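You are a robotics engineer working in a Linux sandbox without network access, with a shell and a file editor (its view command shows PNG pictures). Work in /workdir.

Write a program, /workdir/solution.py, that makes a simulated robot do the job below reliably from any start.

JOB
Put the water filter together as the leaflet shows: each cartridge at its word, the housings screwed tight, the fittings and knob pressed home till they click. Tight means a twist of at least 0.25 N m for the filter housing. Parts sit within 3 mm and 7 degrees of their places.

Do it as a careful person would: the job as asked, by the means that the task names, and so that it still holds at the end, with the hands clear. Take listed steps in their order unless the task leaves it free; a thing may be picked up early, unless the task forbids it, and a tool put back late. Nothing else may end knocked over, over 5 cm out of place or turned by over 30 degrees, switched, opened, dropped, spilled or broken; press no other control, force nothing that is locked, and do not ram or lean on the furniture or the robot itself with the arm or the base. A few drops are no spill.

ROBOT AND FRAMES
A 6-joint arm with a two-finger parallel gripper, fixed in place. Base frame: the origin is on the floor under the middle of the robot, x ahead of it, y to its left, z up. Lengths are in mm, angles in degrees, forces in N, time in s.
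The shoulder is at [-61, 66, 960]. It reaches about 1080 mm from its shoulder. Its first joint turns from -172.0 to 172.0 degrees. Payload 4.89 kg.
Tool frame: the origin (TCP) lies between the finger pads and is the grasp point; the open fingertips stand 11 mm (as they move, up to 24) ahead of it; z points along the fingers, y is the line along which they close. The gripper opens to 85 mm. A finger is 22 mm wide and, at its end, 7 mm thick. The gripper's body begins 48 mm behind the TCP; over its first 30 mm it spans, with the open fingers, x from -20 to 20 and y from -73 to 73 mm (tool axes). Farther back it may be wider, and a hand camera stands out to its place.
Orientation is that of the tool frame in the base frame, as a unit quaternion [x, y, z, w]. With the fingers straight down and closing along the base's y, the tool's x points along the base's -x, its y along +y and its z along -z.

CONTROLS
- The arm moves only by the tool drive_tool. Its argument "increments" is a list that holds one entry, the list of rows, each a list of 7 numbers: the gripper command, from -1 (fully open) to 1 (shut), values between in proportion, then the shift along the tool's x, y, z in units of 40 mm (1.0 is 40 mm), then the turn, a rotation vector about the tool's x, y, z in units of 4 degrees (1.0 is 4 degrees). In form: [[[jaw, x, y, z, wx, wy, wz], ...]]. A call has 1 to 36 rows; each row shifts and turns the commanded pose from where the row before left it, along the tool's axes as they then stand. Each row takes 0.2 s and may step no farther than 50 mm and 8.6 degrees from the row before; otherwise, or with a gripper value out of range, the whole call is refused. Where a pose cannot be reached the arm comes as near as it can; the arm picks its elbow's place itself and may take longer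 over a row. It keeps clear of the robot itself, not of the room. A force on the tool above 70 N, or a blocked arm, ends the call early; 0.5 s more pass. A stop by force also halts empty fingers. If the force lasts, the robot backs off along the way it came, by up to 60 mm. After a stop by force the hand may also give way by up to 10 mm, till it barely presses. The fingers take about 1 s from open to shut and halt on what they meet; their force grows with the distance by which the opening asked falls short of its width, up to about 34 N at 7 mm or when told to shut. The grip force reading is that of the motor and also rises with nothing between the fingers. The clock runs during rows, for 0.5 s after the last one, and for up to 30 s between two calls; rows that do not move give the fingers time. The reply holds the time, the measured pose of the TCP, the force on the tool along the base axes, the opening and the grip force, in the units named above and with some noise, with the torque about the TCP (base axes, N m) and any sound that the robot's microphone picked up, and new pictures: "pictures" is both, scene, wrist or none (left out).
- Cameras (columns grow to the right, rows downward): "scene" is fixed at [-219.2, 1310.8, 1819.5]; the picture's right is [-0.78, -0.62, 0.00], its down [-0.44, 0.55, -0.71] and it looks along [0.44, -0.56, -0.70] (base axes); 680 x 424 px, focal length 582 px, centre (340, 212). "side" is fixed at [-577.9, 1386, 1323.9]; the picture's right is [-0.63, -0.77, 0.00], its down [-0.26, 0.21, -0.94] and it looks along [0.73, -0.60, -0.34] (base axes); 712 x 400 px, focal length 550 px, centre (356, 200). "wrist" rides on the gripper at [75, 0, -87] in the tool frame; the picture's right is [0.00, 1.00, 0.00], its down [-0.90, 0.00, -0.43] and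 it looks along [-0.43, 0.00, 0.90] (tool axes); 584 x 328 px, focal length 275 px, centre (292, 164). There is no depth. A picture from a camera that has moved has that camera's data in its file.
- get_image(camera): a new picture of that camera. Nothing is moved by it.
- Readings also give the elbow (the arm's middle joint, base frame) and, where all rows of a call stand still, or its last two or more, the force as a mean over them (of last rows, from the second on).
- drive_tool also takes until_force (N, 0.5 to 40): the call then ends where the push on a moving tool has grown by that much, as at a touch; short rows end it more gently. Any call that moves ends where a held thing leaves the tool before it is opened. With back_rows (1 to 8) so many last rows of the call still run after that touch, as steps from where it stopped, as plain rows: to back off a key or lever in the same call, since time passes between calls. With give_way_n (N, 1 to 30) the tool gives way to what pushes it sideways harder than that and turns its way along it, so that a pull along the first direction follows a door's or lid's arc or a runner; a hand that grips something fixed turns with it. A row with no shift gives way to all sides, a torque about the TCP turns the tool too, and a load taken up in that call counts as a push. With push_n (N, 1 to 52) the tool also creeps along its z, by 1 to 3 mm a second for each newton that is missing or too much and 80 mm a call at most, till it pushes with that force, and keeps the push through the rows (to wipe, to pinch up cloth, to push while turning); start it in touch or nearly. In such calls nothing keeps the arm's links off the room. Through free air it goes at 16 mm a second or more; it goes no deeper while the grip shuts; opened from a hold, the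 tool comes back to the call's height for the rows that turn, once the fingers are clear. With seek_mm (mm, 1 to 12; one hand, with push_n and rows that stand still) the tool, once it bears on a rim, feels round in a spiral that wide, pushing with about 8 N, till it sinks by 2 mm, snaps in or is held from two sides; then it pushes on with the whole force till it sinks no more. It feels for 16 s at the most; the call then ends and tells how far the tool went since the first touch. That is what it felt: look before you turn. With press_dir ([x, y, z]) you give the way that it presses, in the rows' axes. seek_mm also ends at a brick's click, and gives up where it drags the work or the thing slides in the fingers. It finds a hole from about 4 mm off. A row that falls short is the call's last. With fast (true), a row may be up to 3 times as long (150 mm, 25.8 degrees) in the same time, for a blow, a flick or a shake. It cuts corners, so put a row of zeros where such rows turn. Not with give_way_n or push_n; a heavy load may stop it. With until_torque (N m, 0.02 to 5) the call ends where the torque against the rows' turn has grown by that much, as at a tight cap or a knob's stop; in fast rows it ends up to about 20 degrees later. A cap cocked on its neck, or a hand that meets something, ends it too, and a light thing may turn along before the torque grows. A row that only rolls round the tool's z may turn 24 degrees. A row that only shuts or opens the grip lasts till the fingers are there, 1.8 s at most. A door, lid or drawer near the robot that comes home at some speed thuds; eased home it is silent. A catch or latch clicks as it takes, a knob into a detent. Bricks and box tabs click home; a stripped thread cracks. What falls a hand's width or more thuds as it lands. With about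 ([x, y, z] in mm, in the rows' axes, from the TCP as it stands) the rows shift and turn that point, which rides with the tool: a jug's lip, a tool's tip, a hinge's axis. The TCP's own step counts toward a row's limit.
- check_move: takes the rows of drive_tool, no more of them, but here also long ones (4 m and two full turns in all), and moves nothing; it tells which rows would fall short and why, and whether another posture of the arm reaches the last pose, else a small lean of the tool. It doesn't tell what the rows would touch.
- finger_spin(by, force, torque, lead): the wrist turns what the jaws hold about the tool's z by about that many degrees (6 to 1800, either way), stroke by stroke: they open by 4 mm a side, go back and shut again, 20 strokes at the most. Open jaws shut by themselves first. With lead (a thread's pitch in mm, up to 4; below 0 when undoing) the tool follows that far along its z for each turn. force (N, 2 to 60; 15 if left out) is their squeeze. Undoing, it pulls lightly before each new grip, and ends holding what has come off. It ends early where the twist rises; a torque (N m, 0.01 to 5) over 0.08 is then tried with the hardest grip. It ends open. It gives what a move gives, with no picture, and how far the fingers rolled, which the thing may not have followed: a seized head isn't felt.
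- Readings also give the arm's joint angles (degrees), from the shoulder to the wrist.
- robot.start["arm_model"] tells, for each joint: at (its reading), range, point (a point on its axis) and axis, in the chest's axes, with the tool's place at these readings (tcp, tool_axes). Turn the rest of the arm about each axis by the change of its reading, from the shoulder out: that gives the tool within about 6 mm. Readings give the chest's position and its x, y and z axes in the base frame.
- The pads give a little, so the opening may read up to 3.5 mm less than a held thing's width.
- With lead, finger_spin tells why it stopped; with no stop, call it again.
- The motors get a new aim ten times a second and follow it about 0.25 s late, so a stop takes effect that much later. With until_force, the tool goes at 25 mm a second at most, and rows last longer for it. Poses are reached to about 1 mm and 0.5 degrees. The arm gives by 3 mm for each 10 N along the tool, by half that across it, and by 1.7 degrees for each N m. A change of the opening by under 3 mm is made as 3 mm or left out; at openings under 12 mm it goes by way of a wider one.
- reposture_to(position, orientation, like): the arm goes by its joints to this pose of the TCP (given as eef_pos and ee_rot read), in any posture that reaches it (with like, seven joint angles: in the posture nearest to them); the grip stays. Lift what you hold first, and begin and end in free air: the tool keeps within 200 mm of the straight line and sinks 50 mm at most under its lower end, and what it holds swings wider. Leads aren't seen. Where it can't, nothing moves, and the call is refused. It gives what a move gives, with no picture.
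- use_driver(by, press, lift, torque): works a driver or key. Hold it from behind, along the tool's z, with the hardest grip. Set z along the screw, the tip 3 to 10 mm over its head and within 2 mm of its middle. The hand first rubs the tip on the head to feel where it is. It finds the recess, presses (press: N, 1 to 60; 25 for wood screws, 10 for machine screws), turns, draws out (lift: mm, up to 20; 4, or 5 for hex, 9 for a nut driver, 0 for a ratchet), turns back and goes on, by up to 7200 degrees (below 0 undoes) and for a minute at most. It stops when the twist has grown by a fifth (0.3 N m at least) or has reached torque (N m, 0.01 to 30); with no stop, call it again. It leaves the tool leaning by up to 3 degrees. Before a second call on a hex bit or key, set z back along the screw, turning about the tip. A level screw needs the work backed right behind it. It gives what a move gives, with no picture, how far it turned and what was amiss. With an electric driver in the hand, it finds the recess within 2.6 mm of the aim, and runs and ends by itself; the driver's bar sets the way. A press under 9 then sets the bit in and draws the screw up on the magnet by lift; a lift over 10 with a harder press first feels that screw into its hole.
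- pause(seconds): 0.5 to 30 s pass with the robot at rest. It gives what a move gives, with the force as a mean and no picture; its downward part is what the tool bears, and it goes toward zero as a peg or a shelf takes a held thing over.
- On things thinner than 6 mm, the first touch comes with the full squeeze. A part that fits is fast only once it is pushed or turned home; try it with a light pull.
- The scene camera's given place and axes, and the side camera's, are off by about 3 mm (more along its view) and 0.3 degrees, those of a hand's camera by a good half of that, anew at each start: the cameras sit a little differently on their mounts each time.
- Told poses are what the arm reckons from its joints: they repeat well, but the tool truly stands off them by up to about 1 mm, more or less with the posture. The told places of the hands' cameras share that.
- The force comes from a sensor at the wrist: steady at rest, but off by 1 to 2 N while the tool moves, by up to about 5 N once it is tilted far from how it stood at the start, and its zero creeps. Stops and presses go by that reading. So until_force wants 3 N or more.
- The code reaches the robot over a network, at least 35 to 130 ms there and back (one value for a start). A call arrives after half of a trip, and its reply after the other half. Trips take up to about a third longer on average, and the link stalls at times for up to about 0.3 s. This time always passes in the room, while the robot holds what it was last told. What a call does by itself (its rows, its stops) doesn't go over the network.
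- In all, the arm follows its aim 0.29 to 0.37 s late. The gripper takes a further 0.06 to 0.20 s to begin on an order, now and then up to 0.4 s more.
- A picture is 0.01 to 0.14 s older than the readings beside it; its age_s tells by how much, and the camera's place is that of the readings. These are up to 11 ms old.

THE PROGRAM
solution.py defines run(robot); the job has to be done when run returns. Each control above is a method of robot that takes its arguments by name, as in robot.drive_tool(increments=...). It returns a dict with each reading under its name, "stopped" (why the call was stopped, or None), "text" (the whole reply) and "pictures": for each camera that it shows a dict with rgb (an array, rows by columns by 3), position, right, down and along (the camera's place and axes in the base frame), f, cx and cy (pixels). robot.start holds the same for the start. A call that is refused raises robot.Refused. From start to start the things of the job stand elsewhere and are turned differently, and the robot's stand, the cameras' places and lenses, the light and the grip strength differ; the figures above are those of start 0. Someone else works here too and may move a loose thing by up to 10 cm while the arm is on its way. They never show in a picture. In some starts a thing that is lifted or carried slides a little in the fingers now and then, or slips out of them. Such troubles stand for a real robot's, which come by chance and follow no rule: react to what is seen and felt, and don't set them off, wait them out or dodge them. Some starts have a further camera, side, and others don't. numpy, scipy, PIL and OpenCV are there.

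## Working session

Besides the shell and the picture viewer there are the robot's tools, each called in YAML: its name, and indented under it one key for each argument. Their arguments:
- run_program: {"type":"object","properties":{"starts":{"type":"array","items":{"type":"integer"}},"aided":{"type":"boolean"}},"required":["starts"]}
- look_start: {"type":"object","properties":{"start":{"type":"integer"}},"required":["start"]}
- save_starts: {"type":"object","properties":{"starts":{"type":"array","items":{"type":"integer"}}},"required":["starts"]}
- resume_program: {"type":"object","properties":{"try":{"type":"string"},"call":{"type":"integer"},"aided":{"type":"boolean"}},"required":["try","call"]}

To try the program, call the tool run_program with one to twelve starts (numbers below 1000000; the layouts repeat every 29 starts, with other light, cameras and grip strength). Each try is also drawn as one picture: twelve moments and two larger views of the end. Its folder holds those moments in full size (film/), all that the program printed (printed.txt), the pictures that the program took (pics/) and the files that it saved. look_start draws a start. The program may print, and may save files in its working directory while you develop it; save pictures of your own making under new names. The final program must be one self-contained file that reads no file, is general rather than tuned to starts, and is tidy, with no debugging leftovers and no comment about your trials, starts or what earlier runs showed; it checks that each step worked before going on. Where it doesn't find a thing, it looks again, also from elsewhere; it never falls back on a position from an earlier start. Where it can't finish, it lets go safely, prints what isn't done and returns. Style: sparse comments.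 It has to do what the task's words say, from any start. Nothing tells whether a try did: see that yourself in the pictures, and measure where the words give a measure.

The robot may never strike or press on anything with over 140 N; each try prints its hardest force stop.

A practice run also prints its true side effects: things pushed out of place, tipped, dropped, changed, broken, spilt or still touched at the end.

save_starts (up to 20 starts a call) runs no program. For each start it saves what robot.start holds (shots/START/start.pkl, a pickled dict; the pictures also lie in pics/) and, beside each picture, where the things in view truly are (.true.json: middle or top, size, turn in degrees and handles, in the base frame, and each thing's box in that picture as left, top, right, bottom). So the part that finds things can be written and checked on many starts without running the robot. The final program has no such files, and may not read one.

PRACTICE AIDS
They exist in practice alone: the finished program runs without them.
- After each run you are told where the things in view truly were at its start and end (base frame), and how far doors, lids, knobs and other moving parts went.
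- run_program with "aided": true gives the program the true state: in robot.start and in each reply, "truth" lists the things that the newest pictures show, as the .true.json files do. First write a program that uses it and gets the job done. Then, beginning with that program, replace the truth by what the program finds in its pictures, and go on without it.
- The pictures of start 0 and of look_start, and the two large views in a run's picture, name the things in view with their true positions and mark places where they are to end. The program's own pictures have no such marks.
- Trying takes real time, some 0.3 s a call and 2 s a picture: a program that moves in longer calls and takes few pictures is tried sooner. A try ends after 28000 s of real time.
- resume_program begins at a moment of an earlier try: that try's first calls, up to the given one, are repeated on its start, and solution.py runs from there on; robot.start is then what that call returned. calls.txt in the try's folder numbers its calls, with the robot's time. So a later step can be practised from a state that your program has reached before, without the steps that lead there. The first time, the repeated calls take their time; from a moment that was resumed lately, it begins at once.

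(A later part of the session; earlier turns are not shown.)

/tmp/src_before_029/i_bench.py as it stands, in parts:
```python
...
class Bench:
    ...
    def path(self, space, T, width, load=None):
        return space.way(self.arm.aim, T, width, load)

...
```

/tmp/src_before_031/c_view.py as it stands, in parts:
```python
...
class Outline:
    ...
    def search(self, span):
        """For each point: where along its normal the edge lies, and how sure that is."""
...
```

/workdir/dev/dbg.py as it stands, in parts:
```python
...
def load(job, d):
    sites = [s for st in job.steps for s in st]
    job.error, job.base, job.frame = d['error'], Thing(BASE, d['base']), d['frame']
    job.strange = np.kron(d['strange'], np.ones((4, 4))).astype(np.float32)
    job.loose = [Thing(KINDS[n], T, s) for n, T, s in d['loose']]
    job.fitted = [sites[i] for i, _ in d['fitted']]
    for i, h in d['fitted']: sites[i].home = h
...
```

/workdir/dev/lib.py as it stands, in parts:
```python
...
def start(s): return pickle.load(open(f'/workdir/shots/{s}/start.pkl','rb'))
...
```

```bash
cd /workdir; sed -n '518p;272p;276p;601p' runs/032_start299/log.txt | cut -c400-900; echo ---; sed -n '272p;276p' runs/032_start295/log.txt | cut -c380-900; echo; sed -n 505,520p runs/032_start299/log.txt | cut -c1-300; echo; grep -l SHORT runs/0[2-3]*/log.txt | while read f; do echo $f $(grep -c SHORT $f); done
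```

```text
chest axes: [[1.0, 0.0, 0.0], [0.0, 1.0, 0.0], [0.0, 0.0, 1.0]]
est axes: [[1.0, 0.0, 0.0], [0.0, 1.0, 0.0], [0.0, 0.0, 1.0]]
---
 robot's body; short by 4.0 mm and 0.0 degrees) | joints allow a turn about the tool's z of: [170.0, -170.0] | chest position: [-0.2, -0.1, 959.9] | chest axes: [[1.0, 0.0, 0.0], [0.0, 1.0, 0.0], [0.0, 0.0, 1.0]]
e robot's body; short by 25.0 mm and 0.0 degrees) | joints allow a turn about the tool's z of: [170.0, -170.0] | chest position: [-0.2, -0.1, 959.9] | chest axes: [[1.0, 0.0, 0.0], [0.0, 1.0, 0.0], [0.0, 0.0, 1.0]]

pick spout short 1.1 None opening 8.8 8.8 F [0.54 1.7  0.25]
view 166 [ 139. -725.  768.] 962.1
held 0.62 [0.2 0.1 0.1][-0.1 -0.   0.3]
bring True 27 None 8.8
view 167 [ 332. -429.  857.] 968.7
load spout 0.49 [-0.2 -0.1 -0.2][-0.1 -0.3  0.3] slid 0.56 [ 0.2  0.1 -1.5][ 0.1 -1.   0.1] 
base 0.59 135 [-0.1 -0.1  0. ] 0.01
insert spout 0 0
feel 18.2 sunk 0.0 [-0.3  0.  -0.2]
view 168 [ 332. -430.  874.] 976.3
load spout 0.49 [ 0.1 -0.1  0. ][-0.  -0.2 -0.1] slid 0.55 [ 0.9  0.1 -2.9][ 0.2  1.  -0.2] 
base 0.72 76 [ 0.  -0.2  0.3] 0.01
insert spout 3 0
SHORT [-20.   -0.3  -8.1] t: 978.1 | eef_pos: [333.0, -433.5, 871.8] | ee_rot: [0.583, 0.574, -0.415, 0.397] | ft_force: [1.9, 0.0, -1.9] | moment: [-0.21, 0.11, -0.28] | opening: 8.8 | grasp_force: 42.7 | joint angles: [-59.1, 46.4, 0.0, 137.5, 250.7, 120.5, 11.4] | elbow: [223.9, -260.0, 1252.7] |
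feel 14.2 sunk 0.0 [-0.3 -0.2  0.5]
view 169 [ 332. -433.  871.] 984.5

runs/028_start204/log.txt 1
runs/028_start207/log.txt 3
runs/028_start209/log.txt 1
runs/028_start210/log.txt 1
runs/028_start212/log.txt 9
runs/028_start224/log.txt 1
runs/030_start308/log.txt 1
runs/031_start306/log.txt 1
runs/031_start311/log.txt 2
runs/032_start295/log.txt 2
runs/032_start299/log.txt 11
```

```bash
cd /workdir; cat src/j_job.py
```

```text
# ---------------------------------------------------------------- the job

SEARCH = ((0, 0), (3, 0), (-3, 0), (0, 2.8), (0, -2.8), (0, 0), (.8, 1.4), (-.8, -1.4), (1.6, 0), (-1.6, 0),
          (-.8, 1.4), (.8, -1.4), (6, 0), (-6, 0), (9, 0), (-9, 0))
TIGHT_TWIST = .3


def pinch(kind, held):
    """The point of the tool's frame about which a held part can pivot between the pads."""
    points = apply(held, kind.points)
    between_pads = points[(np.abs(points[:, 0]) < 11.5) & (np.abs(points[:, 2] - 4) < 20.5)]
    if not len(between_pads):
        return 14 * Z
    spread = np.abs(between_pads[:, 1])
    return between_pads[spread > spread.max() - 1].mean(0) * [1, 0, 1]


def sight_load(kind, held, view):
    """A held part's pose in the tool's frame, as a view shows it; it may have slid between the pads."""
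    closing, pivot = view.tool[:3, 1], apply(view.tool, pinch(kind, held))
    ray = unit(pivot - view.eye)
    cross = np.cross(ray, closing)
    firm = weights(np.column_stack([ray, closing, cross]), (60, 20, 4), (4e3, 2e4, 4e3))

    def fitted(T):
        T = fit(kind.solid, T, [view], (2.5, 2, 1.5, 1.5), prior=(T, pivot, firm))
        share, length = match(kind.solid, T, view)
        return share * min(length, 40) / 40, T

    share, T = fitted(view.tool @ held)
    # A slide along the line of sight doesn't show, so it is taken to be downward.
    way = unit(Z - closing * closing[2])
    way = way if abs(way @ cross) > .45 else cross
    pads = frame(np.column_stack([way, np.cross(closing, way), closing]), pivot)
    turns, play = (np.arange(-20, 21, 1.), (-3, -1.5, 0, 1.5, 3)) if kind.radius > 27 else ((0,), (0,))
    moves, options = slides(pads, np.arange(-14, 14.1, .8), play, turns), []
    for twist in (0, -8, 8, -14, 14, -20, 20) if kind in (LINK, ELBOW) and share < .45 else (0,):
        start = nudge(view.tool @ held, np.r_[0, 0, 0, np.radians(twist) * (view.tool @ held)[:3, 2]], pivot)
        options.append(fitted(fitted(scan(kind.solid, start, [view], moves))[1]))
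    slid_share, slid = max(options, key=lambda option: option[0])
    if kind is SPOUT:
        # Its tube looks much the same at any lean towards the camera.
        slid_share -= .007 * apart(slid, T)
    note('load', kind.name, round(share, 2), delta(view.tool @ held, T, view.tool), 'slid', round(slid_share, 2), delta(view.tool @ held, slid, view.tool), 'SLID' * bool(slid_share > max(1.2 * share + .04, .25)))  #dbg
    if slid_share > max(1.2 * share + .04, .25):
        T = slid
    elif share < .15:
        return held
    return inv(view.tool) @ T


def leanings(T, most):
    """Moves that turn a part a little about its stem and let it lean in its port by up to most degrees."""
    x, y = (a.ravel() for a in np.mgrid[-most:most + .1:.7, -most:most + .1:.7])
    leans = Rotation.from_rotvec(np.column_stack([x, y, 0 * x])[np.hypot(x, y) < most + .3], degrees=True).as_matrix()
    pivot = T @ shift(0, 0, 8)
    return (pivot @ frame(leans)[:, None] @ spin(np.arange(-2, 2.1)) @ inv(pivot)).reshape(-1, 4, 4)


@functools.cache
def presses(kind):
    """Tool poses in a part's frame that bear on it from above."""
    if kind is SPOUT:
        corner = shift(11, 0, -tip_reach(8.8))
        grips = [(spin(way) @ frame(turn(Y, tilt) @ DOWN, (-1.5, 0, 32.1)) @ corner, 8.8, 0)
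                 for way in (-30, -15, 0, 15, 30, 45, 60, 120, 150, 180) for tilt in (45, 52, 60)]
        return Grips([grip for grip in grips if takes(kind.solid, moved(grip[0], 2 * Z), grip[1])], kind.turns)
    grips = fan(kind.points[:, 2].max() * Z, Y, -Z, 50.5 if kind is SEAL else 0, (.5,), tilts=(0,))
    return Grips([(S @ G, *rest) for S in spin(np.arange(0, 180, 15)) for G, *rest in grips], kind.turns)


class Job(Bench):
    def __init__(self, robot):
        super().__init__(robot)
        self.steps, self.extent = leaflet_steps(), None

    def misfit(self, part, site):
        """How a part stands off its site: sideways, upward, tilted and turned."""
        T = inv(self.base.T @ site.home) @ part.T
        repeat = 360 if part.kind.marked else part.kind.repeat
        turned = wrap(heading(T[:3, 0]) * 360 / repeat) * repeat / 360 if repeat else 0
        return np.hypot(*T[:2, 3]), T[2, 3], angle(T[:3, 2], Z), turned

    def sits(self, part, site):
        aside, above, tilt, turned = self.misfit(part, site)
        high = {SEAL: 19, HOUSING: 3.5}.get(part.kind, 4.5 if part.kind in CARTRIDGES else 8)
        return (aside < 4 and above < high and tilt < (20 if part.kind in (SEAL, SPOUT) else 10)
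                and abs(turned) < (20 if part.kind is SPOUT else 4.5))

    def on_base(self, part):
        x, y, z = apply(inv(self.base.T) @ part.T, part.kind.points).T
        return np.any((np.abs(x) < 142) & (np.abs(y) < 64) & (z > DECK - 3))

    def planner(self, part, *without):
        return Planner(self.space(part, *without), part, self.extent)

    def fail(self, pose):
        self.failures.append(pose)
        raise Changed

    def shut_in(self, part):
        """Whether a far part would be out of reach over what is fitted by the time that its turn comes."""
        if np.linalg.norm((part.place - HUB)[:2]) < 900:
            return False
        sites = [site for step in self.steps for site in step]
        last = max(i for i, site in enumerate(sites) if site.kind is part.kind)
        things = [thing for thing in self.things() if not thing.kind.fans]
        things += [Thing(site.kind, self.base.T @ site.home) for site in sites[:last]]
        space = Space(self.frame, stamped(self.strange, self.frame, things))
        return Holds(space, part.kind.grips, part.T, PICK).costs.min() > 16

    def hinders(self, part, site):
        """Whether a part has to be laid on free bench before a site's turn goes on."""
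        wanted = [other for other in self.loose if other.kind is site.kind]
        leans = not part.rests and not part.laid and (not wanted or any(part.meets(other, -6) for other in wanted))
        if part.kind is site.kind:
            return leans and not part.site
        return leans or self.on_base(part)

    def covers(self, part, site):
        foot = np.hypot(*site.kind.points[site.kind.points[:, 2] < 13, :2].T).max()
        points = apply(inv(self.base.T) @ part.T, part.kind.points)
        over = np.linalg.norm(points[:, :2] - site.home[:2, 3], axis=1) < foot + 1
        return part.kind.fans and np.any(over & (points[:, 2] > DECK - 3))

    def clear_away(self, part):
        """An action that takes a part to free bench, or rolls it towards a place where it can be taken; or None."""
        planner = self.planner(part)
        move = planner.rescue()
        if not (move and move.firm) and part.rolls < 3 and (stroke := planner.roll()):
            return functools.partial(self.roll, part, *stroke)
        return move and functools.partial(self.carry, part, move)

    def choose(self, site):
        """The next thing to do for a site, or None."""
        for part in self.loose:
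            if part.kind.fans and (self.hinders(part, site) or self.shut_in(part)):
                if action := self.clear_away(part):
                    return action
        if not any(part.kind is site.kind for part in self.loose) and not self.seek(site.kind):
            raise Stuck(f'no {site.kind.name} was found')
        covering = {part for part in self.loose if self.covers(part, site)}
        parts = [part for part in self.loose if part.kind is site.kind and covering <= {part}]
        parts.sort(key=lambda part: (
            not self.on_base(part), np.linalg.norm(part.place - apply(self.base.T, site.home[:3, 3]))))
        for part in parts:
            if move := self.planner(part).home(site, self.base.T):
                return functools.partial(self.carry, part, move, site)
        for part in parts:
            if not part.laid and (move := self.planner(part).rescue()) and move.firm:
                return functools.partial(self.carry, part, move)
        for part, other in itertools.product(parts, self.loose):
            gap = np.linalg.norm(other.place - part.place) - other.kind.radius - part.kind.radius
            if other is not part and other.kind.fans and gap < 70:
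                freed = self.planner(part, other)
                if freed.home(site, self.base.T) or not part.laid and freed.aside():
                    if action := self.clear_away(other):
                        return action
        return next(filter(None, (self.clear_away(part) for part in parts if not part.laid)), None)

    def sight_loose(self, part, views, pose):
        """Refit a part to views on the way to a tool pose at it, and give up the plan if it isn't where it was."""
        planned = Thing(part.kind, part.T)
        if part.site is None:
            self.confirm(part, views)
        else:
            self.still_seated(part, part.site, views[-1])
        if part.kind.marked and (T := read_dial(part.T, views[-1])) is not None:
            part.T = T
        if part.strayed and part.kind in CARTRIDGES and label_is_low(part.T, views[-1], screens(self.things(), part)):
            note('END FOR END')  #dbg
            part.T = part.T @ part.kind.end_for_end
        if np.linalg.norm(part.place - planned.place) > 4 or apart(part.T, planned.T) > 7:
            part.surprises += 1
            if part.surprises > 2:
                self.fail(pose)
            raise Changed

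    def roll(self, part, pose, way):
        """Roll a part over the bench under the shut fingertips."""
        arm, offset = self.arm, pose[:3, 3] - part.place
        view = self.travel(self.space(), backed(pose, 60), 0)
        if view is None:
            self.fail(pose)
        self.sight_loose(part, [view], pose)
        for stroke in range(ROLLS):
            touch = frame(pose[:3, :3], part.place + offset + stroke * way)
            arm.line(moved(touch, 9 * Z), 8)
            arm.line(moved(touch, -5 * Z), 2, loaded=True, until_force=4)
            note('roll', part.kind.name, way, np.round(arm.pose[:3, 3] - touch[:3, 3], 1), arm.stopped, arm.force)  #dbg
            end = moved(arm.aim, 2 * way)
            arm.follow([*between(arm.aim, end, 2.5), end, end, *between(end, moved(end, 12 * Z), 3)], loaded=True)
        arm.line(backed(arm.aim, 60), 12)
        part.rolls += 1
        self.lose(part, part.place + ROLLS * way)

    def pick(self, part, move):
        """Grip a part; its pose in the tool's frame."""
        arm, kind = self.arm, part.kind
        space, near = self.space(), standoff(kind, move.hold, move.width)
        views = []
        for back in (near + 60, near):
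            pose = backed(part.T @ move.hold, back)
            if back > near and not space.free(pose, move.gape, SNUG)[0]:
                continue
            if views:
                arm.line(pose, 20, look=True)
            views.append(self.view() if views else self.travel(space, pose, move.gape))
            if views[-1] is None:
                self.fail(part.T @ move.hold)
            self.sight_loose(part, views[-1:] if part.rests else views, part.T @ move.hold)
        pose = part.T @ move.hold
        arm.line(pose, 5, until_force=6)
        short = np.linalg.norm(arm.pose[:3, 3] - pose[:3, 3])
        if short < 3.5:
            if arm.stopped:
                arm.line(moved(arm.aim, 1.2 * Z))
            arm.grip(0, look=True, loaded=True)
        note('pick', kind.name, 'short', round(short, 1), arm.stopped, 'opening', arm.opening, move.width, 'F', arm.force)  #dbg
        if short >= 3.5 or not -4.5 < arm.opening - move.width < 3.5:
            arm.grip(move.gape)
            arm.line(backed(arm.aim, near), 10)
            self.failures.append(pose)
            self.lose(part, part.place)
        view, held, part.site = self.view(), inv(arm.pose) @ part.T, None
        part.doubts = part.surprises = 0
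        held[1, 3] = inv(move.hold)[1, 3]
        T = view.tool @ held
        prior = level(T, apply(view.tool, 14 * Z), max(part.slack, .1))
        prior[2][:] += weights(np.eye(3), (5, 5, 5), (3e3, 3e3, 3e3))
        others = screens(self.things(part), part)
        seen = fit(kind.solid, T, [view], (3, 2.5, 2, 1.5, 1.5), others, prior)
        share = support(Thing(kind, seen), [view], others)
        note('held', round(share, 2), delta(T, seen, view.tool))  #dbg
        return inv(view.tool) @ seen if share > .25 else held

    def carrying(self, part, width):
        """Make sure that the part is still in the hand."""
        arm = self.arm
        if arm.opening < width - 4.5 or 'left the tool' in (arm.stopped or ''):
            note('dropped', arm.stopped, arm.opening, arm.heard)  #dbg
            near, part.laid, self.disturbed = arm.pose[:3, 3], False, True
            arm.grip(max(width + 10, 30))
            self.lose(part, near)

    def bring(self, part, held, width, target):
        """Carry the part to the pose target; a view from there, or None if there is no way."""
        space, pose = self.space(part), target @ inv(held)
        path = space.way(self.arm.aim, pose, width, apply(held, part.kind.solid.skin(7)))
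        if path is None or not space.free(pose, width, TIGHT)[0]:
            return None
        arrived = self.arm.follow(path, look=True)
        self.carrying(part, width)
        note('bring', arrived, len(path), self.arm.stopped, self.arm.opening)  #dbg
        return self.view() if arrived else None

    def lower(self, pose, width, part):
        """Go down to a pose, or till something is touched."""
        arm = self.arm
        slow = moved(pose, 18 * Z)
        steps = [*between(arm.aim, slow, 5)] if arm.aim[2, 3] > slow[2, 3] else []
        arm.follow(steps + [*between(steps[-1] if steps else arm.aim, pose, 2.2)], loaded=True, until_force=5.5)
        self.carrying(part, width)

    def let_go(self, part, held):
        """Open, draw back, and take a view of the part."""
        arm = self.arm
        width = arm.opening + 6.5
        arm.grip(width, loaded=True)
        near = standoff(part.kind, inv(held), width)
        far = backed(arm.aim, near + 50)
        steps = [arm.aim, *between(arm.aim, backed(arm.aim, near), 9)]
        if self.space(part).free(far, width, SNUG)[0]:
            steps += [*between(steps[-1], far, 25)]
        arm.follow(steps, look=True)
        return self.view()

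    def lay(self, part, held, width, target, site=None):
        """Put a held part down on the bench, or back into the site from which it was taken."""
        view = self.bring(part, held, width, moved(target, 15 * Z))
        if view:
            held = sight_load(part.kind, held, view)
            self.lower(moved(target, -2 * Z) @ inv(held), width, part)
        else:
            self.lower(moved(self.arm.aim, (TABLE - self.arm.aim[2, 3]) * Z), width, part)
        part.T = self.arm.pose @ held
        part.T = moved(part.T, (target[2, 3] - part.T[2, 3]) * Z * bool(view))
        view = self.let_go(part, held)
        if site:
            self.check_seated(part, site, view)
< truncated lines 293-301 >
... down a chamfer. Whether it went in."""
        arm, free = self.arm, self.arm.force
        for _ in range(5):
            self.lower(moved(home, (site.drop - 3.5) * Z), width, part)
            height = arm.pose[2, 3] - home[2, 3]
            if height < site.drop + 3.5:
                note('in', round(height, 1), arm.stopped, arm.force - free, arm.heard)  #dbg
                return True
            arm.follow([moved(arm.aim, -3.2 * Z)] * 3, loaded=True)
            push, sunk = (arm.force - free) * [1, 1, 0], height - (arm.pose[2, 3] - home[2, 3])
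            note('feel', round(height, 1), 'sunk', round(sunk, 1), arm.force - free)  #dbg
            if np.linalg.norm(push) < (1.1 if height < site.mouth - 2 else 2) and sunk < 1:
                break
            home = moved(home, unit(push) * min(np.linalg.norm(push) / 2.6, 1.1))
            arm.line(moved(home, (height - sunk - 1) * Z), loaded=True)
        return False

    def insert(self, part, held, move, site):
        """Bring a held part down into its site. Its pose in the hand then, and what kept it out, if anything."""
        arm, kind, width = self.arm, part.kind, move.width
        local, spot = inv(self.base.T) @ move.target, site.home[:3, 3]
        view = self.bring(part, held, width, moved(move.target, (site.mouth + 14) * Z))
        if view is None:
            return held, 'no room'
        for along, aside in SEARCH:
            held = sight_load(kind, held, view)
            base = self.sight_base(view, spot, [(kind.solid, view.tool @ held)])
            if base is None:
                return held, 'base moved'
            home = base @ local @ inv(held)
            if not self.space(part).free(moved(home, (site.drop + 3) * Z), width + 5, TIGHT, 0)[0]:
                return held, 'no room'
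            sideways = unit(home[:3, 1] * [1, 1, 0])
            home = moved(home, aside * sideways + along * np.cross(sideways, Z))
            note('insert', kind.name, along, aside)  #dbg
            arm.line(moved(home, (site.mouth + 6) * Z), 10)
            if self.enter(part, width, home, site):
                return held, None
            lift = max(home[2, 3] + site.mouth + 9 - arm.aim[2, 3], 7)
            arm.line(moved(arm.aim, lift * Z), 6, look=True, loaded=True)
            view = self.view()
        return held, 'blocked'

    def sight_seated(self, part, site, views, widely=False):
        """Refit a part that should be in its site; whether it shows there. widely: however it leans or is turned."""
        kind, others = part.kind, screens(self.things(part), part)
        base = self.sight_base(views[-1], site.home[:3, 3], [(kind.solid, part.T)])
        base = self.base.T if base is None else base
        T = frame(turn(Z, heading(part.T[:3, 0])), apply(base, site.home[:3, 3]))
        if kind is SPOUT:
            starts = [(S, leanings(S, 17.5 if widely else 7)) for S in moved(T, Z) @ spin(np.arange(-16, 17, 4))]
        else:
            lifts = moved(np.eye(4), np.outer(np.arange(-1, min(site.mouth, 18), .7), Z))
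            turns = np.arange(0, 360, 6) if widely else np.arange(-18, 19, 6) if kind is ELBOW else [0]
            starts = [(S, lifts) for S in T @ spin(turns)]
        firm = weights(np.eye(3), (40, 40, 40 if kind is SPOUT else 3), (1e4, 1e4, 30))
        fits = []
        for T, moves in starts:
            T = scan(kind.solid, T, views, moves, others)
            T = fit(kind.solid, T, views, (3, 2.5, 2, 1.5, 1.5), others, (T, T[:3, 3], firm))
            fits.append((support(Thing(kind, T), views, others), T))
        share, T = max(fits, key=lambda option: option[0])
        if kind.marked and (dial := read_dial(T, views[-1])) is not None:
            T = dial
        note('seated', kind.name, round(share, 2), len(views), np.round(self.misfit(Thing(kind, self.base.T @ inv(base) @ T), site), 1))  #dbg
        if share < .42 and kind.repeat == 360 and not widely:
            return len(views) > 1 and self.sight_seated(part, site, views, True)
        if share < (.3 if widely else .23):
            return False
        part.T, part.slack, part.site = self.base.T @ inv(base) @ T, 1, site
        return True

    def check_seated(self, part, site, view):
        """Make sure that a part stands in its site. One view doesn't tell the spout's lean from its turn."""
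        if part.kind is not SPOUT and self.sight_seated(part, site, [view]):
            return
        views = [view] * (part.kind is SPOUT) + self.look_round(part.place, 170 + part.kind.radius)
        if not views or not self.sight_seated(part, site, views):
            self.lose(part, part.place)

    def still_seated(self, part, site, view):
        """Refit a part that was seen in its site, and look again if it no longer shows there."""
        if part.kind is SPOUT:
            before = self.base.T
            self.sight_base(view, site.home[:3, 3], [(SPOUT.solid, part.T)])
            part.T = self.base.T @ inv(before) @ part.T
            shown = support(part, [view], screens(self.things(), part), 3) > .2
        else:
            shown = self.sight_seated(part, site, [view])
        if not shown and not part.doubts:
            part.doubts = 1
            self.check_seated(part, site, view)
            raise Changed

    def push(self, pose, forces):
        """Bear down from about a pose, harder each time, till something clicks. Whether it did."""
        arm = self.arm
        arm.heard.clear()
        for force in forces:
            arm.line(moved(pose, -(force / 2.4 + 6) * Z), 1.5, loaded=True, until_force=force)
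            note('press', force, np.round(arm.pose[:3, 3] - pose[:3, 3], 1), arm.stopped, arm.force, arm.heard)  #dbg
            if arm.heard:
                return 'pop' not in arm.heard[-1]
        return False

    def carry(self, part, move, site=None):
        note('CARRY', part.kind.name, self.local(part.T), 'to', self.local(move.target), 'seated' if move.seated else 'aside', 'cost', round(move.cost, 1), 'gape', move.gape, 'tilts', np.round([angle((T @ move.hold)[:3, 2], -Z) for T in (part.T, move.target)]))  #dbg
        former_site, held = part.site, self.pick(part, move)
        origin = self.arm.pose @ held
        if not move.seated:
            self.lay(part, held, move.width, move.target)
            return
        held, hitch = self.insert(part, held, move, site)
        if not hitch:
            part.T = self.arm.pose @ held
            part.T = moved(part.T, -self.misfit(part, site)[1] * Z)
            self.check_seated(part, site, self.let_go(part, held))
            return
        note('HITCH', hitch)  #dbg
        self.failures.append(move.target @ move.hold)
        self.disturbed = self.disturbed or hitch != 'no room'
        self.lay(part, held, move.width, origin, former_site)
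        if hitch == 'blocked' and (part.kind is HOUSING or part.kind is KNOB and part.strayed):
            # The two ends of these look alike, so it may have been taken the wrong way round.
            part.T = part.T @ part.kind.end_for_end

    def press(self, part, site, forces):
        """Bear on a part from above; whether it clicked or, for a seal, was felt to lie on the deck.

        The spout is held by its tube and set straight first.
        """
        arm, kind, grips = self.arm, part.kind, presses(part.kind)
        spare, turned = (12, self.misfit(part, site)[3]) if kind is SPOUT else (0, 0)
        space, home = self.space(part), self.base.T @ site.home
        tiers = [(margins, spare, dislike) for margins, _, dislike in PLACE]
        holds = Holds(space, grips, home @ spin(turned), tiers)
        costs = holds.costs + .1 * effort(arm.aim, holds.poses)
        if turned:
            costs += Holds(space, grips, home, tiers).costs
        if not np.isfinite(costs.min()):
            raise Stuck(f'there is no room to press the {kind.name}')
        pose, width = holds.poses[costs.argmin()], grips.widths[0]
        view = self.travel(self.space(), backed(pose, 65), width + spare)
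        if view is None:
            self.fail(pose)
        self.still_seated(part, site, view)
        if not self.sits(part, site):
            raise Changed
        pose, home = self.base.T @ site.home @ inv(home) @ pose, self.base.T @ site.home
        lift = (max(self.misfit(part, site)[1], 0) + 5) * Z
        if kind is SPOUT:
            along_pads = unit(np.cross(pose[:3, 1], Z))
            lean = along_pads * (along_pads @ (apply(part.T, 38 * Z) - apply(home, 38 * Z)))
            arm.line(moved(pose, lift + lean), 5, until_force=6)
            arm.grip(0, loaded=True)
            pose, part.T = home @ spin(-turned) @ inv(home) @ pose, home
        arm.line(moved(pose, lift), 20, loaded=kind is SPOUT)
        felt = self.push(pose, forces) or kind is SEAL and arm.pose[2, 3] - pose[2, 3] < 3.4
        above = moved(pose, lift)
        arm.follow([width + spare, *between(arm.aim, above, 6), *between(above, backed(above, 60), 12)], look=True)
        self.check_seated(part, site, self.view())
        return felt

    def screw(self, part, site):
        """Turn a housing down its neck, stroke by stroke, till it is tight."""
        arm, width = self.arm, HOUSING.grips.widths[0]

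        def pose(turned):
            top = apply(self.base.T @ site.home, (97.5 - 21 + tip_reach(width) - min(turned / 180, 6)) * Z)
            return frame(turn(Z, Posture(frame(DOWN, top)).angles[0] + 160) @ DOWN, top)

        def stroke(degrees, step, **options):
            rows = max(int(np.ceil(abs(degrees) / step)), 1)
            arm.follow([*(arm.aim @ spin(np.arange(1, rows + 1) * degrees / rows))], **options)

        view = self.travel(self.space(), backed(pose(0), 40), width + 14)
        if view is None:
            raise Changed
        self.still_seated(part, site, view)
        if not self.sits(part, site):
            raise Changed
        turned, tight = 0, False
        while not tight and turned < 1600:
            arm.line(pose(turned), 5, until_force=8)
            arm.follow([0, backed(arm.aim, -1.2)], loaded=True)
            zero, start = arm.moment[2], Posture(arm.pose).angles[3]
            if abs(arm.opening - width) > 4:
                break
            quick = np.clip(900 - turned, 0, 320)
            if quick:
                stroke(quick, 23, loaded=True, until_torque=.16)
            if not arm.stopped and quick < 320:
                stroke(320 - quick, 4, loaded=True, until_torque=TIGHT_TWIST)
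            tight = bool(arm.stopped)
            if tight:
                note('stopped', arm.stopped, round(start - Posture(arm.pose).angles[3]), round(arm.moment[2] - zero, 2), arm.force, arm.heard)  #dbg
                for _ in range(12):
                    if arm.moment[2] - zero > TIGHT_TWIST + .04 or Posture(arm.aim).angles[3] < -166:
                        break
                    stroke(3, 3, loaded=True)
                tight = arm.moment[2] - zero > TIGHT_TWIST
            done = start - Posture(arm.pose).angles[3]
            turned += done
            note('stroke', round(turned), round(arm.moment[2] - zero, 2), arm.force, arm.opening, arm.heard)  #dbg
            arm.grip(width + 11, loaded=True)
            if not tight:
                stroke(-done, 23)
        arm.grip(width + 11)
        arm.line(backed(arm.aim, 70), 15, look=True)
        site.home = moved(site.home, -6 * Z)
        self.check_seated(part, site, self.view())
        if not tight:
            site.home = moved(site.home, 6 * Z)
        return tight

    def finish(self, part, site):
        """Whether a part that sits in its site is now home."""
        if part.kind is HOUSING:
            return self.screw(part, site)
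        if part.kind is SEAL and (self.misfit(part, site)[1] > 2.5 or self.misfit(part, site)[2] > 5):
            if self.press(part, site, (7,)) and self.sits(part, site):
                return True
        elif part.kind is LINK:
            self.press(part, site, (34,))
        elif part.kind is not SEAL and part.kind not in CARTRIDGES and not site.clicked:
            site.clicked = self.press(part, site, (26, 34, 40))
            site.presses += 1
            if not site.clicked and site.presses < 3:
                return False
        _, above, tilt, turned = self.misfit(part, site)
        return above < 3 and tilt < 7 and abs(turned) < 6

    def work_on(self, sites):
        """One move or one finishing touch for a step's open sites. False if there is none to make."""
        if self.disturbed:
            self.review()
        for site in sites:
            for part in self.loose:
                if part.kind is site.kind and self.sits(part, site):
                    if self.finish(part, site):
                        self.loose.remove(part)
                        self.fitted.append(site)
                        note('DONE', site.kind.name, self.arm.reply['t'])  #dbg
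                        checkpoint(self)  #dbg
                    return True
        for site in sites:
            if action := self.choose(site):
                action()
                return True
        return False

    def do_step(self, step):
        standstills = 0
        for _ in range(10 * len(step) + 6):
            sites = [site for site in step if site not in self.fitted]
            if not sites:
                return
            if self.arm.reply['t'] > LIMIT: raise Stuck('time')  #dbg
            with contextlib.suppress(Changed):
                if not self.work_on(sites):
                    standstills += 1
                    if standstills > 2:
                        raise Stuck(f'the {sites[0].kind.name} lies where it cannot be gripped')
                    self.failures.clear()
                    self.disturbed = True
        if any(site not in self.fitted for site in step):
            raise Stuck(f'the {sites[0].kind.name} did not go home')

    def assemble(self):
        if self.base is not None: self.survey = lambda: None  #dbg
        self.survey()
        checkpoint(self)  #dbg
        if STOP_AFTER_SURVEY: return  #dbg
        self.extent = footing(self.things())
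        for step in self.steps:
            self.do_step(step)

    def withdraw(self):
        """Set down whatever is still in the hand, and lift the hand clear."""
        arm = self.arm
        if arm.jaws == 0 and arm.opening > 3:
            arm.line(moved(arm.aim, (TABLE - arm.aim[2, 3]) * Z), 4, loaded=True, until_force=5)
            arm.grip(arm.opening + 10)
        arm.line(moved(arm.aim, max(TABLE + 260 - arm.aim[2, 3], 20) * Z), 25)


def run(robot):
    job = Job(robot)
    restore(job)  #dbg
    try:
        job.assemble()
    except (Stuck, robot.Refused, ValueError) as reason:
        print('Stopped:', reason)
    job.withdraw()
    left = [site.kind.name for step in job.steps for site in step if site not in job.fitted]
    print('Not done: ' + ', '.join(left) if left else 'The water filter is assembled.')
```

```bash
cd /workdir; grep -h SHORT runs/0[2-3]*/log.txt | python3 -c "
import sys,re
for l in sys.stdin:
    ja=re.search(r'joint angles: (\[.*?\])',l).group(1); p=re.search(r'eef_pos: (\[.*?\])',l).group(1); lag=l[6:l.index(']')+1]
    r=re.search(r'out of reach[^|]*',l)
    print(lag,p,ja,r.group(0)[40:160] if r else '-')
"; head -5 runs/032_start299/calls.txt | cut -c1-300; python3 - <<'P'
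import pickle
s=pickle.load(open('/workdir/shots/0/start.pkl','rb')) if __import__('os').path.exists('/workdir/shots/0/start.pkl') else None
if s: print(s['arm_model'])
P
```

```text
[ 2.9  1.4 -3.8] [541.3, -491.1, 819.1] [-56.9, 41.2, 0.0, 80.4, 112.6, 89.7, -149.3] -
[-0.6 -0.1 -5.8] [452.0, 453.8, 822.7] [36.2, 28.3, 0.0, 105.0, 132.9, 89.8, 23.8] -
[ 0.  -0.7 -4.8] [453.7, 454.8, 821.6] [37.3, 29.1, 0.0, 103.5, 131.2, 92.5, 24.9] -
[ 0.3  1.5 -4.6] [427.0, 497.1, 821.6] [41.0, 30.3, 0.0, 101.9, 131.9, 89.9, -1.5] -
[-4.5  1.6  0.6] [104.0, -403.6, 876.9] [-103.1, -0.6, 0.0, 133.3, 132.6, 89.9, 39.8] -
[-1.1  0.2 33.8] [369.1, 596.3, 885.2] [69.0, 42.0, 0.0, 97.3, 153.7, 149.6, 73.5] rm can: row 10 (row 10: the arm would meet the robot's body; short by 9.0 mm and 0.0 degrees) 
[ 0.4  0.2 21.3] [571.5, -446.2, 879.8] [-34.1, 50.2, 0.0, 98.9, 190.1, 153.7, 46.2] rm can: row 10 (row 10: the arm would meet the robot's body; short by 5.0 mm and 0.0 degrees) 
[-18.5  -0.8  -7.1] [331.1, -434.5, 871.6] [-59.4, 46.1, 0.0, 137.7, 250.3, 120.2, 11.6] -
[-16.6  -0.4  -5.4] [331.5, -429.4, 869.1] [-59.1, 46.5, 0.0, 138.2, 251.0, 120.1, 12.0] -
[-18.1  -0.2  -6.7] [334.5, -431.8, 871.0] [-58.9, 46.0, 0.0, 137.7, 250.0, 120.3, 12.1] -
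[-20.8   0.2  -7.5] [332.3, -432.2, 873.7] [-59.2, 45.5, 0.0, 138.1, 249.8, 120.1, 12.2] -
[-17.1  -0.5  -6.5] [331.2, -437.7, 869.9] [-59.8, 45.9, 0.0, 137.5, 249.3, 119.6, 11.9] -
[-15.3  -0.3  -5.2] [331.5, -426.2, 867.9] [-59.0, 46.4, 0.0, 138.7, 250.9, 119.8, 12.0] -
[-16.5   0.1  -6.6] [331.8, -440.3, 869.5] [-60.0, 45.9, 0.0, 137.2, 249.0, 119.4, 11.8] -
[  8.4   0.9 -16.7] [138.7, -726.3, 801.4] [-102.2, 44.7, 0.0, 81.0, 119.8, 66.6, 71.8] -
[-2.5 -0.4  3.9] [140.0, -721.4, 999.1] [-93.9, 46.1, 0.0, 43.0, 70.2, 91.1, -3.9] -
[ 4.3  0.  -0.8] [810.1, -443.8, 932.1] [-36.8, 52.1, 0.0, 49.0, 112.9, 99.4, 38.5] -
[ -0.4   0.1 -22.3] [212.4, -467.8, 782.3] [-82.4, 46.5, 0.0, 143.6, 238.3, 100.6, 7.7] rm can: row 5 (row 5: the arm would meet the robot's body; short by 5.0 mm and 0.0 degrees) 
[ -2.    3.1 -11.6] [799.9, -554.2, 800.0] [-41.0, 68.0, 0.0, 39.7, 122.3, 106.2, 94.2] -
[-1.6  0.7 12.3] [793.9, -525.3, 963.0] [-45.1, 59.8, 0.0, 27.9, 95.4, 86.6, 103.0] -
[-0.3 -0.9 37. ] [334.3, -478.6, 863.3] [-73.1, 49.4, 0.0, 137.4, 257.8, 92.6, 1.0] rm can: row 10 (row 10: the arm would meet the robot's body; short by 4.0 mm and 0.0 degrees) 
[-73.1  25.3  53.3] [334.3, -478.5, 863.1] [-73.1, 49.4, 0.0, 137.4, 257.8, 92.6, 1.0] rm can: row 1 (row 1: the arm would meet the robot's body; short by 25.0 mm and 0.0 degrees) 
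[-20.   -0.3  -8.1] [333.0, -433.5, 871.8] [-59.1, 46.4, 0.0, 137.5, 250.7, 120.5, 11.4] -
[-16.9  -1.1  -6.5] [332.2, -428.1, 868.6] [-58.8, 46.4, 0.0, 138.3, 250.6, 120.5, 12.1] -
[-17.2   0.1  -5.7] [336.4, -431.9, 868.5] [-58.5, 45.9, 0.0, 137.5, 248.7, 120.8, 12.3] -
[-19.8  -0.6  -7.7] [332.7, -431.1, 871.8] [-59.0, 45.4, 0.0, 138.1, 249.2, 120.4, 12.0] -
[-15.3  -0.6  -6.4] [334.3, -431.6, 867.0] [-58.9, 46.2, 0.0, 137.8, 249.3, 120.2, 12.6] -
[-17.4  -0.4  -7.4] [332.9, -432.1, 869.7] [-59.2, 45.5, 0.0, 138.1, 248.8, 120.0, 12.4] -
[-14.5  -0.2  -5. ] [333.3, -430.1, 866.2] [-58.8, 46.4, 0.0, 137.9, 249.7, 120.6, 12.1] -
[-14.8  -0.1  -6.4] [334.7, -429.9, 867.0] [-58.7, 46.0, 0.0, 138.0, 249.1, 120.4, 12.7] -
[-14.6   0.2  -6.3] [333.2, -436.7, 866.5] [-59.6, 46.3, 0.0, 137.4, 249.2, 119.7, 12.2] -
[-16.6  -1.   -6.6] [332.2, -440.2, 868.7] [-60.0, 45.7, 0.0, 137.3, 248.5, 119.3, 12.1] -
[  5.8  -0.2 -14.8] [138.7, -724.6, 798.1] [-102.5, 45.1, 0.0, 80.9, 119.0, 65.8, 71.5] -
1 4.5 s drive_tool
2 6.3 s drive_tool
3 8.2 s drive_tool
4 9.9 s drive_tool
5 11.6 s drive_tool
{'at': [61.64, -0.39, 0.0, 102.61, 102.21, 90.0, 61.65], 'range': [[-170.0, 170.0], [-95.0, 112.0], [0.0, 0.0], [2.0, 164.0], [-66.0, 273.0], [-170.0, 170.0], [-175.0, 175.0]], 'point': [[60.0, 0.0, 0.0], [-61.4, 65.5, 0.0], [-61.4, 65.5, 0.0], [52.5, 0.8, 425.0], [234.4, 337.9, 342.0], [122.7, 398.3, 342.0], [170.2, 486.2, 242.0]], 'axis': [[0.0, 0.0, 1.0], [-0.88, 0.475, 0.0], [0.0, 0.0, 0.0], [-0.88, 0.475, 0.0], [0.88, -0.475, 0.0], [-0.475, -0.88, 0.0001], [0.0, -0.0001, -1.0]], 'slides': [False, False, False, False, False, False, False], 'tcp': [170.2, 486.2, 100.0], 'tool_axes': [[-1.0, 0.0002, 0.0], [0.0002, 1.0, -0.0001], [0.0, -0.0001, -1.0]]}
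```

```bash
cd /workdir; cat src/g_space.py
```

```text
# ---------------------------------------------------------------- free space

CELL, CORNER, CELLS = 1.25, np.array([-660., -460]), (880, 1280)


def cell_places(coarse=1):
    rows, columns = np.mgrid[:CELLS[0]:coarse, :CELLS[1]:coarse] + (coarse - 1) / 2
    return CORNER[0] + CELL * columns, CORNER[1] + CELL * rows


@functools.lru_cache(100)
def relief(solid, pose):
    T = np.reshape(pose, (4, 4))
    corners = (apply(T, solid.skin(40))[:, :2] - CORNER) / CELL
    (x0, y0), (x1, y1) = np.clip([corners.min(0) - 8, corners.max(0) + 9], 0, CELLS[::-1]).astype(int)
    rows, columns = np.mgrid[y0:y1, x0:x1].reshape(2, -1)
    eye = T[:3, 3] + 1e5 * Z
    rays = unit(np.column_stack([CORNER[0] + CELL * columns, CORNER[1] + CELL * rows, 0 * rows]) - eye)
    return rows, columns, eye[2] + solid.cast(apply(inv(T), eye), rays @ T[:3, :3])[0] * rays[:, 2]


def stamped(heights, bench, things):
    """A map of heights over the bench, raised by some things."""
    heights = heights.copy()
    for thing in things:
        rows, columns, tops = relief(thing.kind.solid, tuple((inv(bench) @ thing.T).flat))
        heights[rows, columns] = np.maximum(heights[rows, columns], tops)
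    return heights


class Space:
    """What stands on the bench, as a map of heights, and which poses and paths keep clear of it."""

    def __init__(self, bench, heights, failures=()):
        self.bench, self.to_bench, self.heights, self.failures = bench, inv(bench), heights, failures
        self.grown = {}
        coarse = cv2.dilate(heights, np.ones((9, 9), np.uint8))[4::8, 4::8]
        reach = np.hypot(*np.mgrid[-8:9, -8:9]) * 8 * CELL
        self.for_links = ndimage.grey_dilation(coarse, footprint=reach < LINK_GIRTH,
                                               structure=np.sqrt(np.maximum(LINK_GIRTH ** 2 - reach ** 2, 0)))

    def headroom(self, T, points, margin):
        """How high the lowest of the points, carried to poses T, is over what lies within margin of it."""
        if margin not in self.grown:
            self.grown[margin] = cv2.dilate(self.heights, disc(margin / CELL))
        return self.over(self.grown[margin], CELL, apply(self.to_bench @ T, points))

    @staticmethod
    def over(heights, cell, points):
        column = np.clip((points[..., 0] - CORNER[0]) / cell + .5, 0, heights.shape[1] - 1).astype(int)
        row = np.clip((points[..., 1] - CORNER[1]) / cell + .5, 0, heights.shape[0] - 1).astype(int)
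        return (points[..., 2] - heights[row, column]).min(-1)

    def reaches(self, T):
        """Which tool poses the arm can take with its links clear of everything."""
        posture = Posture(T.reshape(-1, 4, 4))
        return posture.possible() & (self.over(self.for_links, 8 * CELL, apply(self.to_bench, posture.links)) > 0)

    def fits(self, T, ok, width, margins, floor=None, load=None):
        """Which of the tool poses marked ok keep pads, knuckles and body that far from everything.

        floor: how near the pads may come to what is under them. load: points of a held thing.
        """
        tests = list(zip(hand_points(round(width)), margins, (margins[0] if floor is None else floor, *margins[1:])))
        if load is not None:
            tests.append((load, margins[0], margins[0]))
        ok = ok.copy()
        for points, margin, height in tests:
            if ok.any():
                ok[ok] = self.headroom(T[ok], points, margin) > height
        return ok

    def free(self, T, width, margins, floor=None, load=None):
        return self.fits(T.reshape(-1, 4, 4), self.reaches(T), width, margins, floor, load)

    def disfavour(self, poses):
        """A cost for tool poses like those that have not worked before."""
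        return sum(8 * (np.linalg.norm(poses[:, :3, 3] - T[:3, 3], axis=1) < 25) * (apart(poses, T) < 20)
                   for T in self.failures)

    def raised(self, T, width, load=None):
        """The pose T, lifted till hand and load are clear."""
        poses = moved(T, np.outer(np.arange(0, 260, 5), Z))
        return poses[self.free(poses, width, SNUG, load=load).argmax()]

    def route(self, start, end, width, load=None):
        """Poses that lead from start to end, or None."""
        A, B = self.raised(start, width, load), self.raised(end, width, load)

        def passable(P, Q, back=0):
            poses = between(P, Q, 14, 4, back)
            far = np.minimum(*(np.linalg.norm(poses[:, :3, 3] - E[:3, 3], axis=1) + 3 * apart(poses, E)
                               for E in (A, B))) > 50
            return (self.free(poses[far], width, WIDE, load=load).all()
                    and self.free(poses[~far], width, TIGHT, load=load).all())

        def inward(T):
            return unit(unit((HUB - T[:3, 3]) * [1, 1, 0]) - self.bench[:3, 1])

        def leg(P, Q, step):
            return [] if np.allclose(P, Q) else [*between(P, Q, step)]

        low = min(A[2, 3], B[2, 3])
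        for height, pull in sorted(itertools.product((0, 20, 45, 75, 110, 150, 200, 260), (0, 50, 130)),
                                   key=lambda option: option[0] + 1.5 * option[1]):
            P, Q = (moved(T, max(0, low + height - T[2, 3]) * Z + pull * inward(T)) for T in (A, B))
            if not self.free(np.array([P, Q]), width, TIGHT, load=load).all():
                continue
            for back in (0, HAND) if angle(A[:3, 2], B[:3, 2]) > 20 else (0,):
                if passable(P, Q, back) and (not pull or passable(A, P) and passable(Q, B)):
                    rise, sink = leg(start, A, 12) + leg(A, P, 35), leg(Q, B, 35) + leg(B, end, 12)
                    return rise + rise[-1:] + [*between(P, Q, back=back)] + [Q][:len(sink)] + sink
        return None

    def way(self, start, end, width, load=None):
        """A route, if need be by a place high over the bench where the hand hangs straight and rolls round."""
        if (path := self.route(start, end, width, load)) is not None:
            return path
        if not self.reaches(start)[0]:
            return self.way_out(start, end, width, load)
        for place in apply(self.bench, [(0, -60, 300), (200, 0, 300), (-150, -60, 300)]):
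            slew = Posture(frame(DOWN, place)).angles[0]
            hanging = [frame(orientation(np.array([slew, 0, 0, Posture(T).angles[3]])), place) for T in (start, end)]
            stages, path = [start, *hanging, end], []
            for A, B in zip(stages, stages[1:]):
                if (leg := self.route(A, B, width, load)) is None:
                    break
                path += leg
            else:
                return path
        return None

    def way_out(self, start, end, width, load):
        """A route from a pose in which the links are nearer to things than they should be."""
        for reach, lift, degrees in itertools.product((20, 50, 100), (5, 25, 60), range(0, 360, 45)):
            top = moved(start, lift * Z)
            leg = between(top, moved(top, reach * turn(Z, degrees) @ X), 12)
            if self.reaches(leg[-1])[0] and self.fits(leg, np.ones(len(leg), bool), width, SNUG, load=load).all():
                path = self.way(leg[-1], end, width, load)
                return path and [*between(start, top, 12), *leg, *path]
        return None


TIGHT, SNUG, ROOMY, WIDE = (1, 2.5, 5), (2.5, 5, 10), (5, 9, 15), (15, 15, 15)


def first_heights(bench):
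    """What is taken to be in the way before the bench has been seen: the robot's stand alone."""
    x, y = cell_places()
    hub = apply(inv(bench), HUB)
    return np.where(np.hypot(x - hub[0], y - hub[1]) < 110, 330, 0).astype(np.float32)


def first_cover(bench, tool):
    """Heights that cover the unseen bench: higher towards the leaflet, but not where the hand already is."""
    x, y = cell_places()
    here = apply(inv(bench), tool[:3, 3])
    return np.minimum(np.clip((y - 110) * 2.5, 175, 420),
                      here[2] - 35 + 2 * np.maximum(np.hypot(x - here[0], y - here[1]) - 110, 0)).astype(np.float32)


def lookouts(mount, target, distance, tilts=(0, 15, 30, 45)):
    """Tool poses from which the hand camera has target in the clear part of its picture."""
    ways = np.array([turn(Z, a) @ turn(Y, t) @ -Z for t in tilts for a in range(0, 360, 30 if t else 360)])
    level_ways = turn(Z, np.arange(0, 360, 15)) @ X
    along, right = (x.reshape(-1, 3) for x in np.broadcast_arrays(ways[:, None], level_ways))
    down = unit(np.cross(along, right))
    R = np.stack([np.cross(down, along), down, along], -1) @ turn(X, -7)
    return frame(R, target - distance * along) @ inv(mount), angle(along, -Z)


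def effort(A, B):
    """About how many rows it takes from pose A to poses B."""
    slew, pitch, yaw, roll = np.moveaxis(Posture(B).angles - Posture(A).angles, -1, 0)
    turned = np.sqrt((slew + roll) ** 2 + pitch ** 2 + yaw ** 2)
    return np.maximum(np.linalg.norm(B[..., :3, 3] - A[..., :3, 3], axis=-1) / ROW_SHIFT, turned / ROW_TURN)


def footing(things):
    """Points that are surely over the bench, whose edge a part may overhang."""
    return np.vstack([thing.place if thing.kind.fans else apply(thing.T, thing.kind.points) for thing in things])


def within(points, bench, x, y):
    """How far places on the bench lie inside the smallest convex patch that holds the low ones of some points."""
    points = apply(inv(bench), points)
    sides = ConvexHull(points[(points[:, 2] < 60) & (points[:, 2] > -2), :2]).equations
    return -(np.multiply.outer(x, sides[:, 0]) + np.multiply.outer(y, sides[:, 1]) + sides[:, 2]).max(-1)


def strange_heights(views, bench, known, complete):
    """Heights that cover whatever stands about besides the known things.

    complete: the whole kit is known, so that nothing else lies among its parts.
    """
    coarse = 4
    x, y = cell_places(coarse)
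    chart = Chart(views, bench, (x[0, 0], y[0, 0]), (x[0, -1] + 1.5 * coarse * CELL, y[-1, 0] + 1.5 * coarse * CELL),
                  coarse * CELL)
    taken = cv2.dilate(stamped(np.zeros(CELLS, np.float32), bench, known), disc(22 / CELL))[2::coarse, 2::coarse] > 0
    if complete:
        taken |= within(np.vstack([apply(thing.T, thing.kind.points) for thing in known]), bench, x, y) > -10
    filled = chart.filled(0)
    front = np.median(np.where(filled, 0, y).min(0)[np.abs(x[0]) < 350])
    strange = cv2.morphologyEx((filled & ~taken & (y > front + 20)).astype(np.uint8), cv2.MORPH_OPEN, disc(2)) > 0
    strange = filled & (cv2.dilate(strange.astype(np.uint8), disc(1)) > 0)
    heights = np.zeros(x.shape, np.float32)
    for z in range(10, 180, 10):
        heights[strange] = z
        strange &= chart.filled(z)
    heights[strange] = np.maximum(175, 2 * (y[strange] - 160))
    heights = np.maximum(heights, 2 * (y - 380))
    return np.maximum(first_heights(bench), np.kron(heights, np.ones((coarse, coarse)))).astype(np.float32)
```

```bash
cd /workdir/dev; ls; cat dbg.py; grep -n "check_move" -l *.py
```

```text
build.sh
cal0.pkl
core0.py
cv.py
dbg.py
e1.py
e10.py
e11.py
e12.py
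e13.py
e14.py
e2.py
e2h.py
e3.py
e4.py
e5.py
e6.py
e7.py
e8.py
e8h.py
e9.py
f1.py
f2.py
f3.py
f4.py
final.sh
grip_overlay.py
hv.py
lg.sh
lib.py
lst.py
m1.png
m2.png
mc.py
mc2.py
mem.py
mock0.py
mont.py
ortho.py
p1.py
p10.py
p11.py
p12.py
p13.py
p14.py
p15.py
p16.py
p17.py
p18.py
p19.py
p2.py
p20.py
p21.py
p22.py
p23.py
p3.py
p4.py
p5.py
p6.py
p7.py
p8.py
p9.py
q1.py
q10.py
q11.py
q2.py
q3.py
q9.py
rp.py
s1.py
s10.py
s11.py
s2.py
s3.py
s4.py
s5.py
s6.py
s7.py
s8.py
s9.py
sg.sh
shape.py
states
sub.py
sv.py
t1.py
t10.py
t2.py
t3.py
t4.py
t5.py
t6.py
t7.py
t8.py
truth.py
v1.py
v2.py
v3.py
vw.py


import os, pickle, time
PICS = []
STOP_AFTER_SURVEY = False
KINDS = {k.name: k for k in [BASE, BLOCK, RACK, LEAFLET] + [k for k, _ in KIT]}
np.set_printoptions(suppress=True, precision=2, linewidth=200)
def note(*a):
    with open('log.txt', 'a') as f: print(*a, file=f)
def delta(A, B, tool):
    p = apply(tool, 14 * Z)
    D = B @ inv(A)
    return str(np.round((apply(D, p) - p) @ tool[:3, :3], 1)) + str(np.round(Rotation.from_matrix(D[:3, :3]).as_rotvec(degrees=True) @ tool[:3, :3], 1))
def dump(job):
    sites = [s for st in job.steps for s in st]
    return dict(t=job.arm.reply['t'], error=job.error, base=job.base.T, frame=job.frame, strange=job.strange[::4, ::4].copy(), aim=job.arm.aim, jaws=job.arm.jaws,
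                loose=[(t.kind.name, t.T, t.slack) for t in job.loose], fitted=[(sites.index(s), s.home) for s in job.fitted])
def load(job, d):
    sites = [s for st in job.steps for s in st]
    job.error, job.base, job.frame = d['error'], Thing(BASE, d['base']), d['frame']
    job.strange = np.kron(d['strange'], np.ones((4, 4))).astype(np.float32)
    job.loose = [Thing(KINDS[n], T, s) for n, T, s in d['loose']]
    job.fitted = [sites[i] for i, _ in d['fitted']]
    for i, h in d['fitted']: sites[i].home = h
def checkpoint(job):
    pickle.dump(dump(job), open('state%02d.pkl' % len(job.fitted), 'wb'))
    note('checkpoint', len(job.fitted), job.arm.reply['t'])
RESUME = None
def restore(job):
    if RESUME and job.arm.reply['t'] > 1:
        d = pickle.load(open(RESUME, 'rb')); load(job, d); job.arm.jaws = d['jaws']
LIMIT = 1500
e1.py
e10.py
```

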